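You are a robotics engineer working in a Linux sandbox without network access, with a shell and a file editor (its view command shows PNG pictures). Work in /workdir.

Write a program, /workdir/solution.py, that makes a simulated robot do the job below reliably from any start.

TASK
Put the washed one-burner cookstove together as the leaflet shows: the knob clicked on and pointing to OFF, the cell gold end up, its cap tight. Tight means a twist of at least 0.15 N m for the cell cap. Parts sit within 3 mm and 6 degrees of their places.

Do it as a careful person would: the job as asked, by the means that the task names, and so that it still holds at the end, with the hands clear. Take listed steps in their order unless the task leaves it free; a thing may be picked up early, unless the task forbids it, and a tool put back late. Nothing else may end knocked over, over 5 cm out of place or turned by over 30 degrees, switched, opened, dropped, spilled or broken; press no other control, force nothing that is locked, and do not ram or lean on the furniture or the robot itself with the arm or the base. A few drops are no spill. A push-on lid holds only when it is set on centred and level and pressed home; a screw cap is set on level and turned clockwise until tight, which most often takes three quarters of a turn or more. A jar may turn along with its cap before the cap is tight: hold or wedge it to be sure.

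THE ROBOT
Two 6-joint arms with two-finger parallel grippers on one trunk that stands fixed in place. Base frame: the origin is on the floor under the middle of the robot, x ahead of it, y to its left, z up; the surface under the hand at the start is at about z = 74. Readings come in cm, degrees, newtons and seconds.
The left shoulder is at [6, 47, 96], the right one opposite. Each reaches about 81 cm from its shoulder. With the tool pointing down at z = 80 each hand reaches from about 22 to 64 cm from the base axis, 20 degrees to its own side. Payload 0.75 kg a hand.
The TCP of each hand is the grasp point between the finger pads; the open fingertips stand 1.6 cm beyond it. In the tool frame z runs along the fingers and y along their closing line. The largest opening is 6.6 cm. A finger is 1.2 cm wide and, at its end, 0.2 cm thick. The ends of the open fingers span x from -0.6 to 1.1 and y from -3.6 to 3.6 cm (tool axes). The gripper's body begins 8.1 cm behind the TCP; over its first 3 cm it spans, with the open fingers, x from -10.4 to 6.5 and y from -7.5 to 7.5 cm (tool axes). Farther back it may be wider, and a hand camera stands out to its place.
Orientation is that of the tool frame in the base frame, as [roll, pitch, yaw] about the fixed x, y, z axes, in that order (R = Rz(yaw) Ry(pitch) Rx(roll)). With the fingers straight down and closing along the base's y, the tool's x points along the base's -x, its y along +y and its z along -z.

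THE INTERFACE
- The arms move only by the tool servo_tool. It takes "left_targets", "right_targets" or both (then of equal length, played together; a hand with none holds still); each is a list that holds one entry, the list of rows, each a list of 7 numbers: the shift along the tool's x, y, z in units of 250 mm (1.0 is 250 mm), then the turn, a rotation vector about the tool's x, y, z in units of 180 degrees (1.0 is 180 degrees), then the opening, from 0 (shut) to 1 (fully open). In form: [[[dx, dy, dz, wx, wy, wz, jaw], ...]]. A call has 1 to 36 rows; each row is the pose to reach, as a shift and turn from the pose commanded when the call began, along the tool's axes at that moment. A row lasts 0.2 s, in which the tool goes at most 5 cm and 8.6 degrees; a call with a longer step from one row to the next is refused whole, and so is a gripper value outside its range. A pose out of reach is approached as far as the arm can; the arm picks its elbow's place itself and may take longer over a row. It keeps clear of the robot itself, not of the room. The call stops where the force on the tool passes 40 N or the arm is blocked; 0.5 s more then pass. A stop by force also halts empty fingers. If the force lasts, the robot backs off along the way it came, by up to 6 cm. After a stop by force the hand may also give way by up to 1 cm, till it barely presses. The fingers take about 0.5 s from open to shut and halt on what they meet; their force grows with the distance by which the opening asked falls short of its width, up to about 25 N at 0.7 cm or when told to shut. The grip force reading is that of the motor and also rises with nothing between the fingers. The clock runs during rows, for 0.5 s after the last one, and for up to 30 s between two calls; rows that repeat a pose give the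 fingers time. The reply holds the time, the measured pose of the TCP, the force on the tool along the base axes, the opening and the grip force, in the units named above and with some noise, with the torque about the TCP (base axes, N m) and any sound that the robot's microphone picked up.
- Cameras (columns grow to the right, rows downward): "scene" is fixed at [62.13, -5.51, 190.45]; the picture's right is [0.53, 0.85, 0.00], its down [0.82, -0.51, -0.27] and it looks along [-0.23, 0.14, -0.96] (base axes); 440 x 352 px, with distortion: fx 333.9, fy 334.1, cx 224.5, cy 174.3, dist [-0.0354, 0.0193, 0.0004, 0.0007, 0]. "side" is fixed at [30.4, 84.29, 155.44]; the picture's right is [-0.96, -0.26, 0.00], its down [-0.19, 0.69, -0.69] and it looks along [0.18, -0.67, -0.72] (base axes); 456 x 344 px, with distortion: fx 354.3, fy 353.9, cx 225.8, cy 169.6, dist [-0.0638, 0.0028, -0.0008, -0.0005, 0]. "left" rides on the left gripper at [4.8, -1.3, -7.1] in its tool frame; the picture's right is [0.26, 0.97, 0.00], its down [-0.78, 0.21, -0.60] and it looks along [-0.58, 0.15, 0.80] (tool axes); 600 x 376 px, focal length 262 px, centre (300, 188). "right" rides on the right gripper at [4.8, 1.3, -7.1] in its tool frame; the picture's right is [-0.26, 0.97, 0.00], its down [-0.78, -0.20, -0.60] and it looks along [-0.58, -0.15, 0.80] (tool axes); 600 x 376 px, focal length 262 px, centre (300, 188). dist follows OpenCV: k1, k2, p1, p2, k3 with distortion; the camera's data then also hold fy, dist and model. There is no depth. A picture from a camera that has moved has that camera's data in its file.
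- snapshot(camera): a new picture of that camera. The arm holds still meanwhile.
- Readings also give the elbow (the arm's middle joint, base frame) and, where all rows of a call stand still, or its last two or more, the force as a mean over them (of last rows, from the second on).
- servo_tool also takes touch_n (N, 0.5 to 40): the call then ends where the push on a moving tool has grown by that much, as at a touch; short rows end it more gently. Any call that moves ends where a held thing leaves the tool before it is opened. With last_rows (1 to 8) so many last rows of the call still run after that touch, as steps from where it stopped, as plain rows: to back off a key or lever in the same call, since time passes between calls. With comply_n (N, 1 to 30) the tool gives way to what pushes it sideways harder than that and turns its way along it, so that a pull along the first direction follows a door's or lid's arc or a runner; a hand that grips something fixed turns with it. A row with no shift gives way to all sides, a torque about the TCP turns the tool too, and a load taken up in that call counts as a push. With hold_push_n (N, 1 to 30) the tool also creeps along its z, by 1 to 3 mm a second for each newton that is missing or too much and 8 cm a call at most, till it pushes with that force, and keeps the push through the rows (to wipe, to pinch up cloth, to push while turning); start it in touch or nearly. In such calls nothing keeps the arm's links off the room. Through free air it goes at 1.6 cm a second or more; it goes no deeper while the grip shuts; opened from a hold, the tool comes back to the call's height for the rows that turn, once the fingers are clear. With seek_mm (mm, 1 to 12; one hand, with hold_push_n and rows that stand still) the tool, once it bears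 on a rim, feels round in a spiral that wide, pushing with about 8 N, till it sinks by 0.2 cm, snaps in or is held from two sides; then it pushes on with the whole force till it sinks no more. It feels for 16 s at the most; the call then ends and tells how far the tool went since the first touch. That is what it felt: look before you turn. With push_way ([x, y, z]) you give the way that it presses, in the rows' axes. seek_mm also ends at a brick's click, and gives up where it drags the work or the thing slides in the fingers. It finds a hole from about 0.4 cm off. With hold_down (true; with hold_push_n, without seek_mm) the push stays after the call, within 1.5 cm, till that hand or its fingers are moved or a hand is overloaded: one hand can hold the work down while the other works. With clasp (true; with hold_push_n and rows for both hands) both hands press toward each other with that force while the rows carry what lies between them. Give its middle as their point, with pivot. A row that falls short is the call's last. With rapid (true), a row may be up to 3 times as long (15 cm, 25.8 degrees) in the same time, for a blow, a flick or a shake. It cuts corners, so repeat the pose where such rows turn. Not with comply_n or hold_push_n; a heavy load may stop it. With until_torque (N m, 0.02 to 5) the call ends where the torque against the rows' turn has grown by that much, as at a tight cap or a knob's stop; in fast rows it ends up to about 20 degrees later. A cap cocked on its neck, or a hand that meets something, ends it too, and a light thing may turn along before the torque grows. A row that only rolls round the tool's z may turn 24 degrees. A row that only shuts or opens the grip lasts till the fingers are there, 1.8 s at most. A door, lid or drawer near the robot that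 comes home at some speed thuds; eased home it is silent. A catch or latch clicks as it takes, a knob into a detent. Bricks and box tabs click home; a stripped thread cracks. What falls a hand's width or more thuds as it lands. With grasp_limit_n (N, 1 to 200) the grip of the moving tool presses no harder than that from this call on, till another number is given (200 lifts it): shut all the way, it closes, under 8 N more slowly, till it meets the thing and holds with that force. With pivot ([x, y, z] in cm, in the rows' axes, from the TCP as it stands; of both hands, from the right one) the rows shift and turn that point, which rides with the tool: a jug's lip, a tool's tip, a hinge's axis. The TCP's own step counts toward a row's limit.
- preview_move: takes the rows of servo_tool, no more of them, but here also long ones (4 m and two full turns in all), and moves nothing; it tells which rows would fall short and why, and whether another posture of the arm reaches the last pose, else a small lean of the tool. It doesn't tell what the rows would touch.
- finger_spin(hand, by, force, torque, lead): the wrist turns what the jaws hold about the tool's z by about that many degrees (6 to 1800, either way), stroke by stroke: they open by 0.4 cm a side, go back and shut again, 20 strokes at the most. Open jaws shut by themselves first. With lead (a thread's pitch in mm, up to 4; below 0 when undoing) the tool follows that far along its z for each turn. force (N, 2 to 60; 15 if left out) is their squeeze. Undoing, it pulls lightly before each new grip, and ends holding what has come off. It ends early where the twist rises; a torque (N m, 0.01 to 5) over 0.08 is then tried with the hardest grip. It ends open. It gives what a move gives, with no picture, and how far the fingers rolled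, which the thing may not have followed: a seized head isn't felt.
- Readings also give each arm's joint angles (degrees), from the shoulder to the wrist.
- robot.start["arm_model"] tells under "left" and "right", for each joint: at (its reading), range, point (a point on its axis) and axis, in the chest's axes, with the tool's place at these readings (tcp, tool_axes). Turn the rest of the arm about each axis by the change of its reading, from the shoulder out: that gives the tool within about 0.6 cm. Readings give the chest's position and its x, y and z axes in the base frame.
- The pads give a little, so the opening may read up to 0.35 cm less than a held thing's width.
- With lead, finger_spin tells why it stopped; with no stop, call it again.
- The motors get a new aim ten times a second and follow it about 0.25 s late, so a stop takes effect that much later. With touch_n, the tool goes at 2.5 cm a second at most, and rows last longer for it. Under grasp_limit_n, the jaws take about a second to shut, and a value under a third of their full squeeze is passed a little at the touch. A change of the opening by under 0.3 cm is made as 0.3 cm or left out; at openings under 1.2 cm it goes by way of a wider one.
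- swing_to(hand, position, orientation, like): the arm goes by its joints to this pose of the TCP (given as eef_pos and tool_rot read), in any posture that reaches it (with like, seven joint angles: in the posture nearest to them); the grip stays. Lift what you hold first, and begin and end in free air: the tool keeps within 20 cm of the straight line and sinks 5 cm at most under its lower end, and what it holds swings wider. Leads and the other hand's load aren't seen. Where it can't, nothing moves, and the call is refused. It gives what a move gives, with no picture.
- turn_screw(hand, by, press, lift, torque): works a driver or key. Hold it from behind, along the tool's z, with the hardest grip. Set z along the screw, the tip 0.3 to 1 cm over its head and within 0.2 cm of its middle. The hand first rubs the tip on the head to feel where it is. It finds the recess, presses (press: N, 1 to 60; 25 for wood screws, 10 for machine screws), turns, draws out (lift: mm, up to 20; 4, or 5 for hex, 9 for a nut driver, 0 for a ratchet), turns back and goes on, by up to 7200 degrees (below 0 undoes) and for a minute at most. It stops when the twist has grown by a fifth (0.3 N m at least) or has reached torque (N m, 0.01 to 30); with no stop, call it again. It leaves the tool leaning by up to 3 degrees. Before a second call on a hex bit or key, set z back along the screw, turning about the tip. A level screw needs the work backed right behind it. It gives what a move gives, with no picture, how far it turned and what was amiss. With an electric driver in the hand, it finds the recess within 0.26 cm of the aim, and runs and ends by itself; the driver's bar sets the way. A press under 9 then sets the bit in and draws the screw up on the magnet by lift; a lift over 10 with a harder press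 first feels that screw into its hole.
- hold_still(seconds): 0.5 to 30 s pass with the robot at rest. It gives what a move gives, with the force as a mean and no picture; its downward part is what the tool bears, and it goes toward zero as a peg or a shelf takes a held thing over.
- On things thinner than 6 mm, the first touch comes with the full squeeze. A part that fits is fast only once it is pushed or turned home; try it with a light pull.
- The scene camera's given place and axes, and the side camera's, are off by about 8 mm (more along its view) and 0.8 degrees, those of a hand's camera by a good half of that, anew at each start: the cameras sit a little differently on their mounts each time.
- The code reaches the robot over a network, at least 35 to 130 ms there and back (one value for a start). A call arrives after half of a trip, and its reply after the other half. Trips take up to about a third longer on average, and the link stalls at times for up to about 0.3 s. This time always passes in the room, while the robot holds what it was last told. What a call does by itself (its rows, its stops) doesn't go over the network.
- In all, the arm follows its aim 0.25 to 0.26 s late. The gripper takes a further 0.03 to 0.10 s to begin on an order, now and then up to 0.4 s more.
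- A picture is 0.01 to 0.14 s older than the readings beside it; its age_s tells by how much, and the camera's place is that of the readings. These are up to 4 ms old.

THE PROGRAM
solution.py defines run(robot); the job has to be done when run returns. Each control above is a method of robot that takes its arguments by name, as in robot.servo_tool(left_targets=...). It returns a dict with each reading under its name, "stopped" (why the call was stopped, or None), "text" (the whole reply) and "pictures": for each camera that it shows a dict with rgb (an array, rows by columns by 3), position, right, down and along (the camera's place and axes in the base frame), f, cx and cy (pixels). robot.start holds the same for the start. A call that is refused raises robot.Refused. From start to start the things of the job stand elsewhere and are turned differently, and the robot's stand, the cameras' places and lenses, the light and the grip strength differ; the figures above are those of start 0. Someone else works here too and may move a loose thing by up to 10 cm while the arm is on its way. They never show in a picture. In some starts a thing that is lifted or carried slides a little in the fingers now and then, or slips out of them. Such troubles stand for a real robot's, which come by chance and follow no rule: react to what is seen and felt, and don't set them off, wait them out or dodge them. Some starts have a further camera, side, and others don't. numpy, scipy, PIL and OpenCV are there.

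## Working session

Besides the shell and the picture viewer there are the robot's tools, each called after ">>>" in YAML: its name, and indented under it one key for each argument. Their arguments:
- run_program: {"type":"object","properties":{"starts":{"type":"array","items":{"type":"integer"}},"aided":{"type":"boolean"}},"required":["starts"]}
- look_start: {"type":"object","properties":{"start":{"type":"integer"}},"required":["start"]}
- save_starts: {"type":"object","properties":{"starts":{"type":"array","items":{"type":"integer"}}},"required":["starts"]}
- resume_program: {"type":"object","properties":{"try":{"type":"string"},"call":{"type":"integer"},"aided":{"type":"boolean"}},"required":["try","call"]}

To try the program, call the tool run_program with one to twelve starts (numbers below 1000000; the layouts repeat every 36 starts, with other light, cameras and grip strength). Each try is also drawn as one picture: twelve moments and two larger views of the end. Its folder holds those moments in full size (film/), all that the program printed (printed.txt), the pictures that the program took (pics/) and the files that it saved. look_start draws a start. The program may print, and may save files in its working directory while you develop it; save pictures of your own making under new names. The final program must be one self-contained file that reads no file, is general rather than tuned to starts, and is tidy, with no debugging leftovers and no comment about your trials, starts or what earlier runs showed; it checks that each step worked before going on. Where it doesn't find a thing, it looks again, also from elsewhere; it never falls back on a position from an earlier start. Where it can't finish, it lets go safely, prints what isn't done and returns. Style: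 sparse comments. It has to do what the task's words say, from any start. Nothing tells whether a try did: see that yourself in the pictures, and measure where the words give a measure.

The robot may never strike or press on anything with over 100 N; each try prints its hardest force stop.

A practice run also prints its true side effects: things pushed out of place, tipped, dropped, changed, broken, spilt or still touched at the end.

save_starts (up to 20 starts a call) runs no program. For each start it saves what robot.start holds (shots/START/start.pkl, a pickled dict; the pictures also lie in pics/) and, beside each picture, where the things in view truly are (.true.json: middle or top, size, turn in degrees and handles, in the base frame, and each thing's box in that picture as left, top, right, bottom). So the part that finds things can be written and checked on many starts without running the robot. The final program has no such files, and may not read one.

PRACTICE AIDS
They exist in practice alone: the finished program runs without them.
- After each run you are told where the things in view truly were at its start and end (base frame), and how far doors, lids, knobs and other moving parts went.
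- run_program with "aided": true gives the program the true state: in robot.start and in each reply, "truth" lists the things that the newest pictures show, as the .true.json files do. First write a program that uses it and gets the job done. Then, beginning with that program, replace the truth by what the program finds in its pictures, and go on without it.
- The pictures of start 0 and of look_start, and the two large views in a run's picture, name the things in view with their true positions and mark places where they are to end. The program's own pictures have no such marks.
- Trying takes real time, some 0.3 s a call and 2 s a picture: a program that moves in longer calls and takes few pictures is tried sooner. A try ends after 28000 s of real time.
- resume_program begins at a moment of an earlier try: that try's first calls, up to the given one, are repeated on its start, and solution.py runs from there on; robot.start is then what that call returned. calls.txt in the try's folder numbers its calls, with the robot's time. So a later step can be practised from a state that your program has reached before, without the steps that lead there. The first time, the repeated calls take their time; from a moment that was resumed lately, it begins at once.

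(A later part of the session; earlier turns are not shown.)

View /workdir/runs/042_start311/film.png

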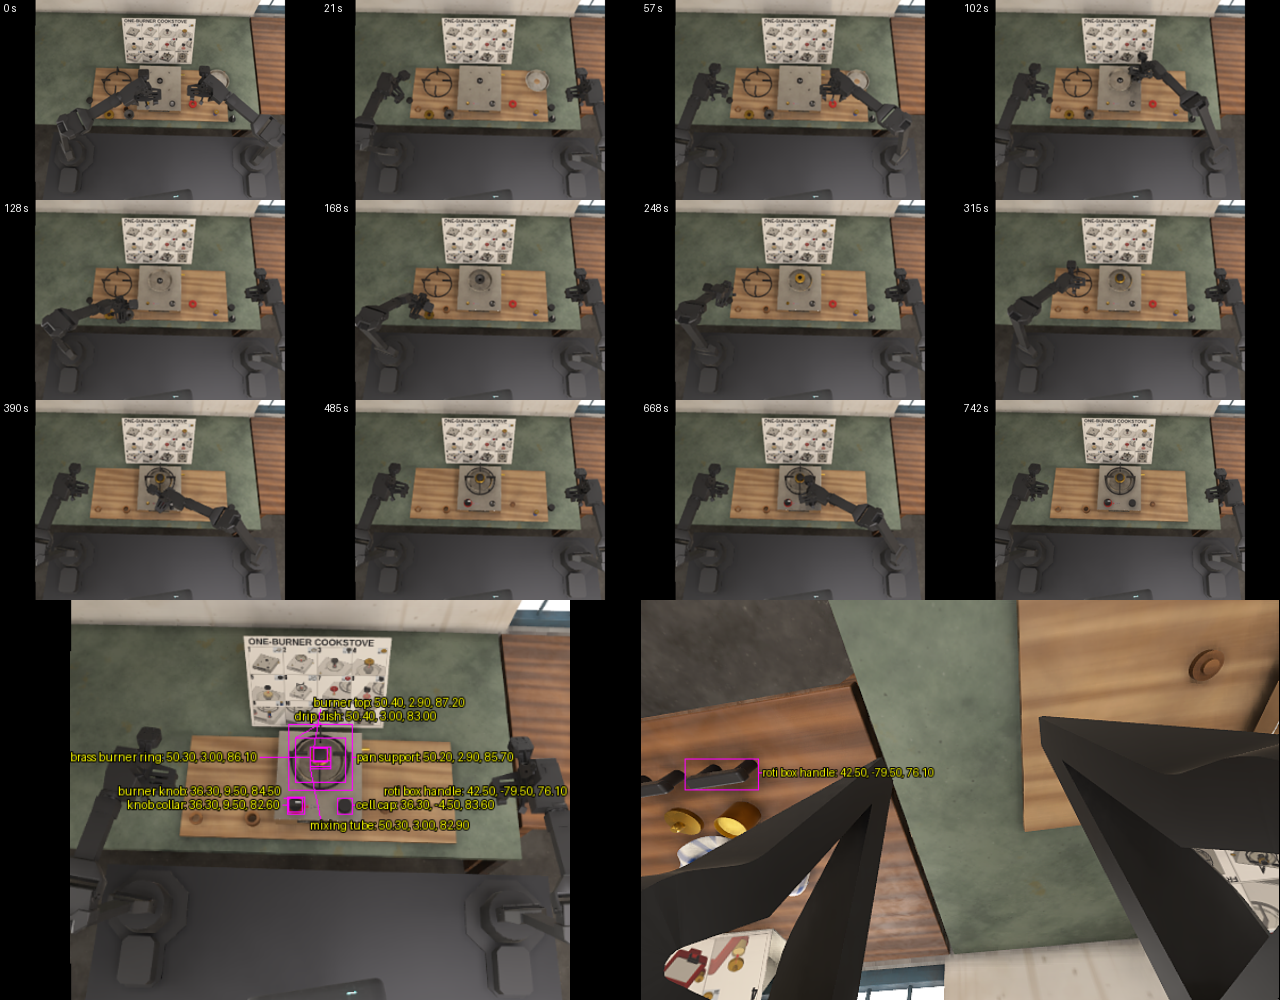

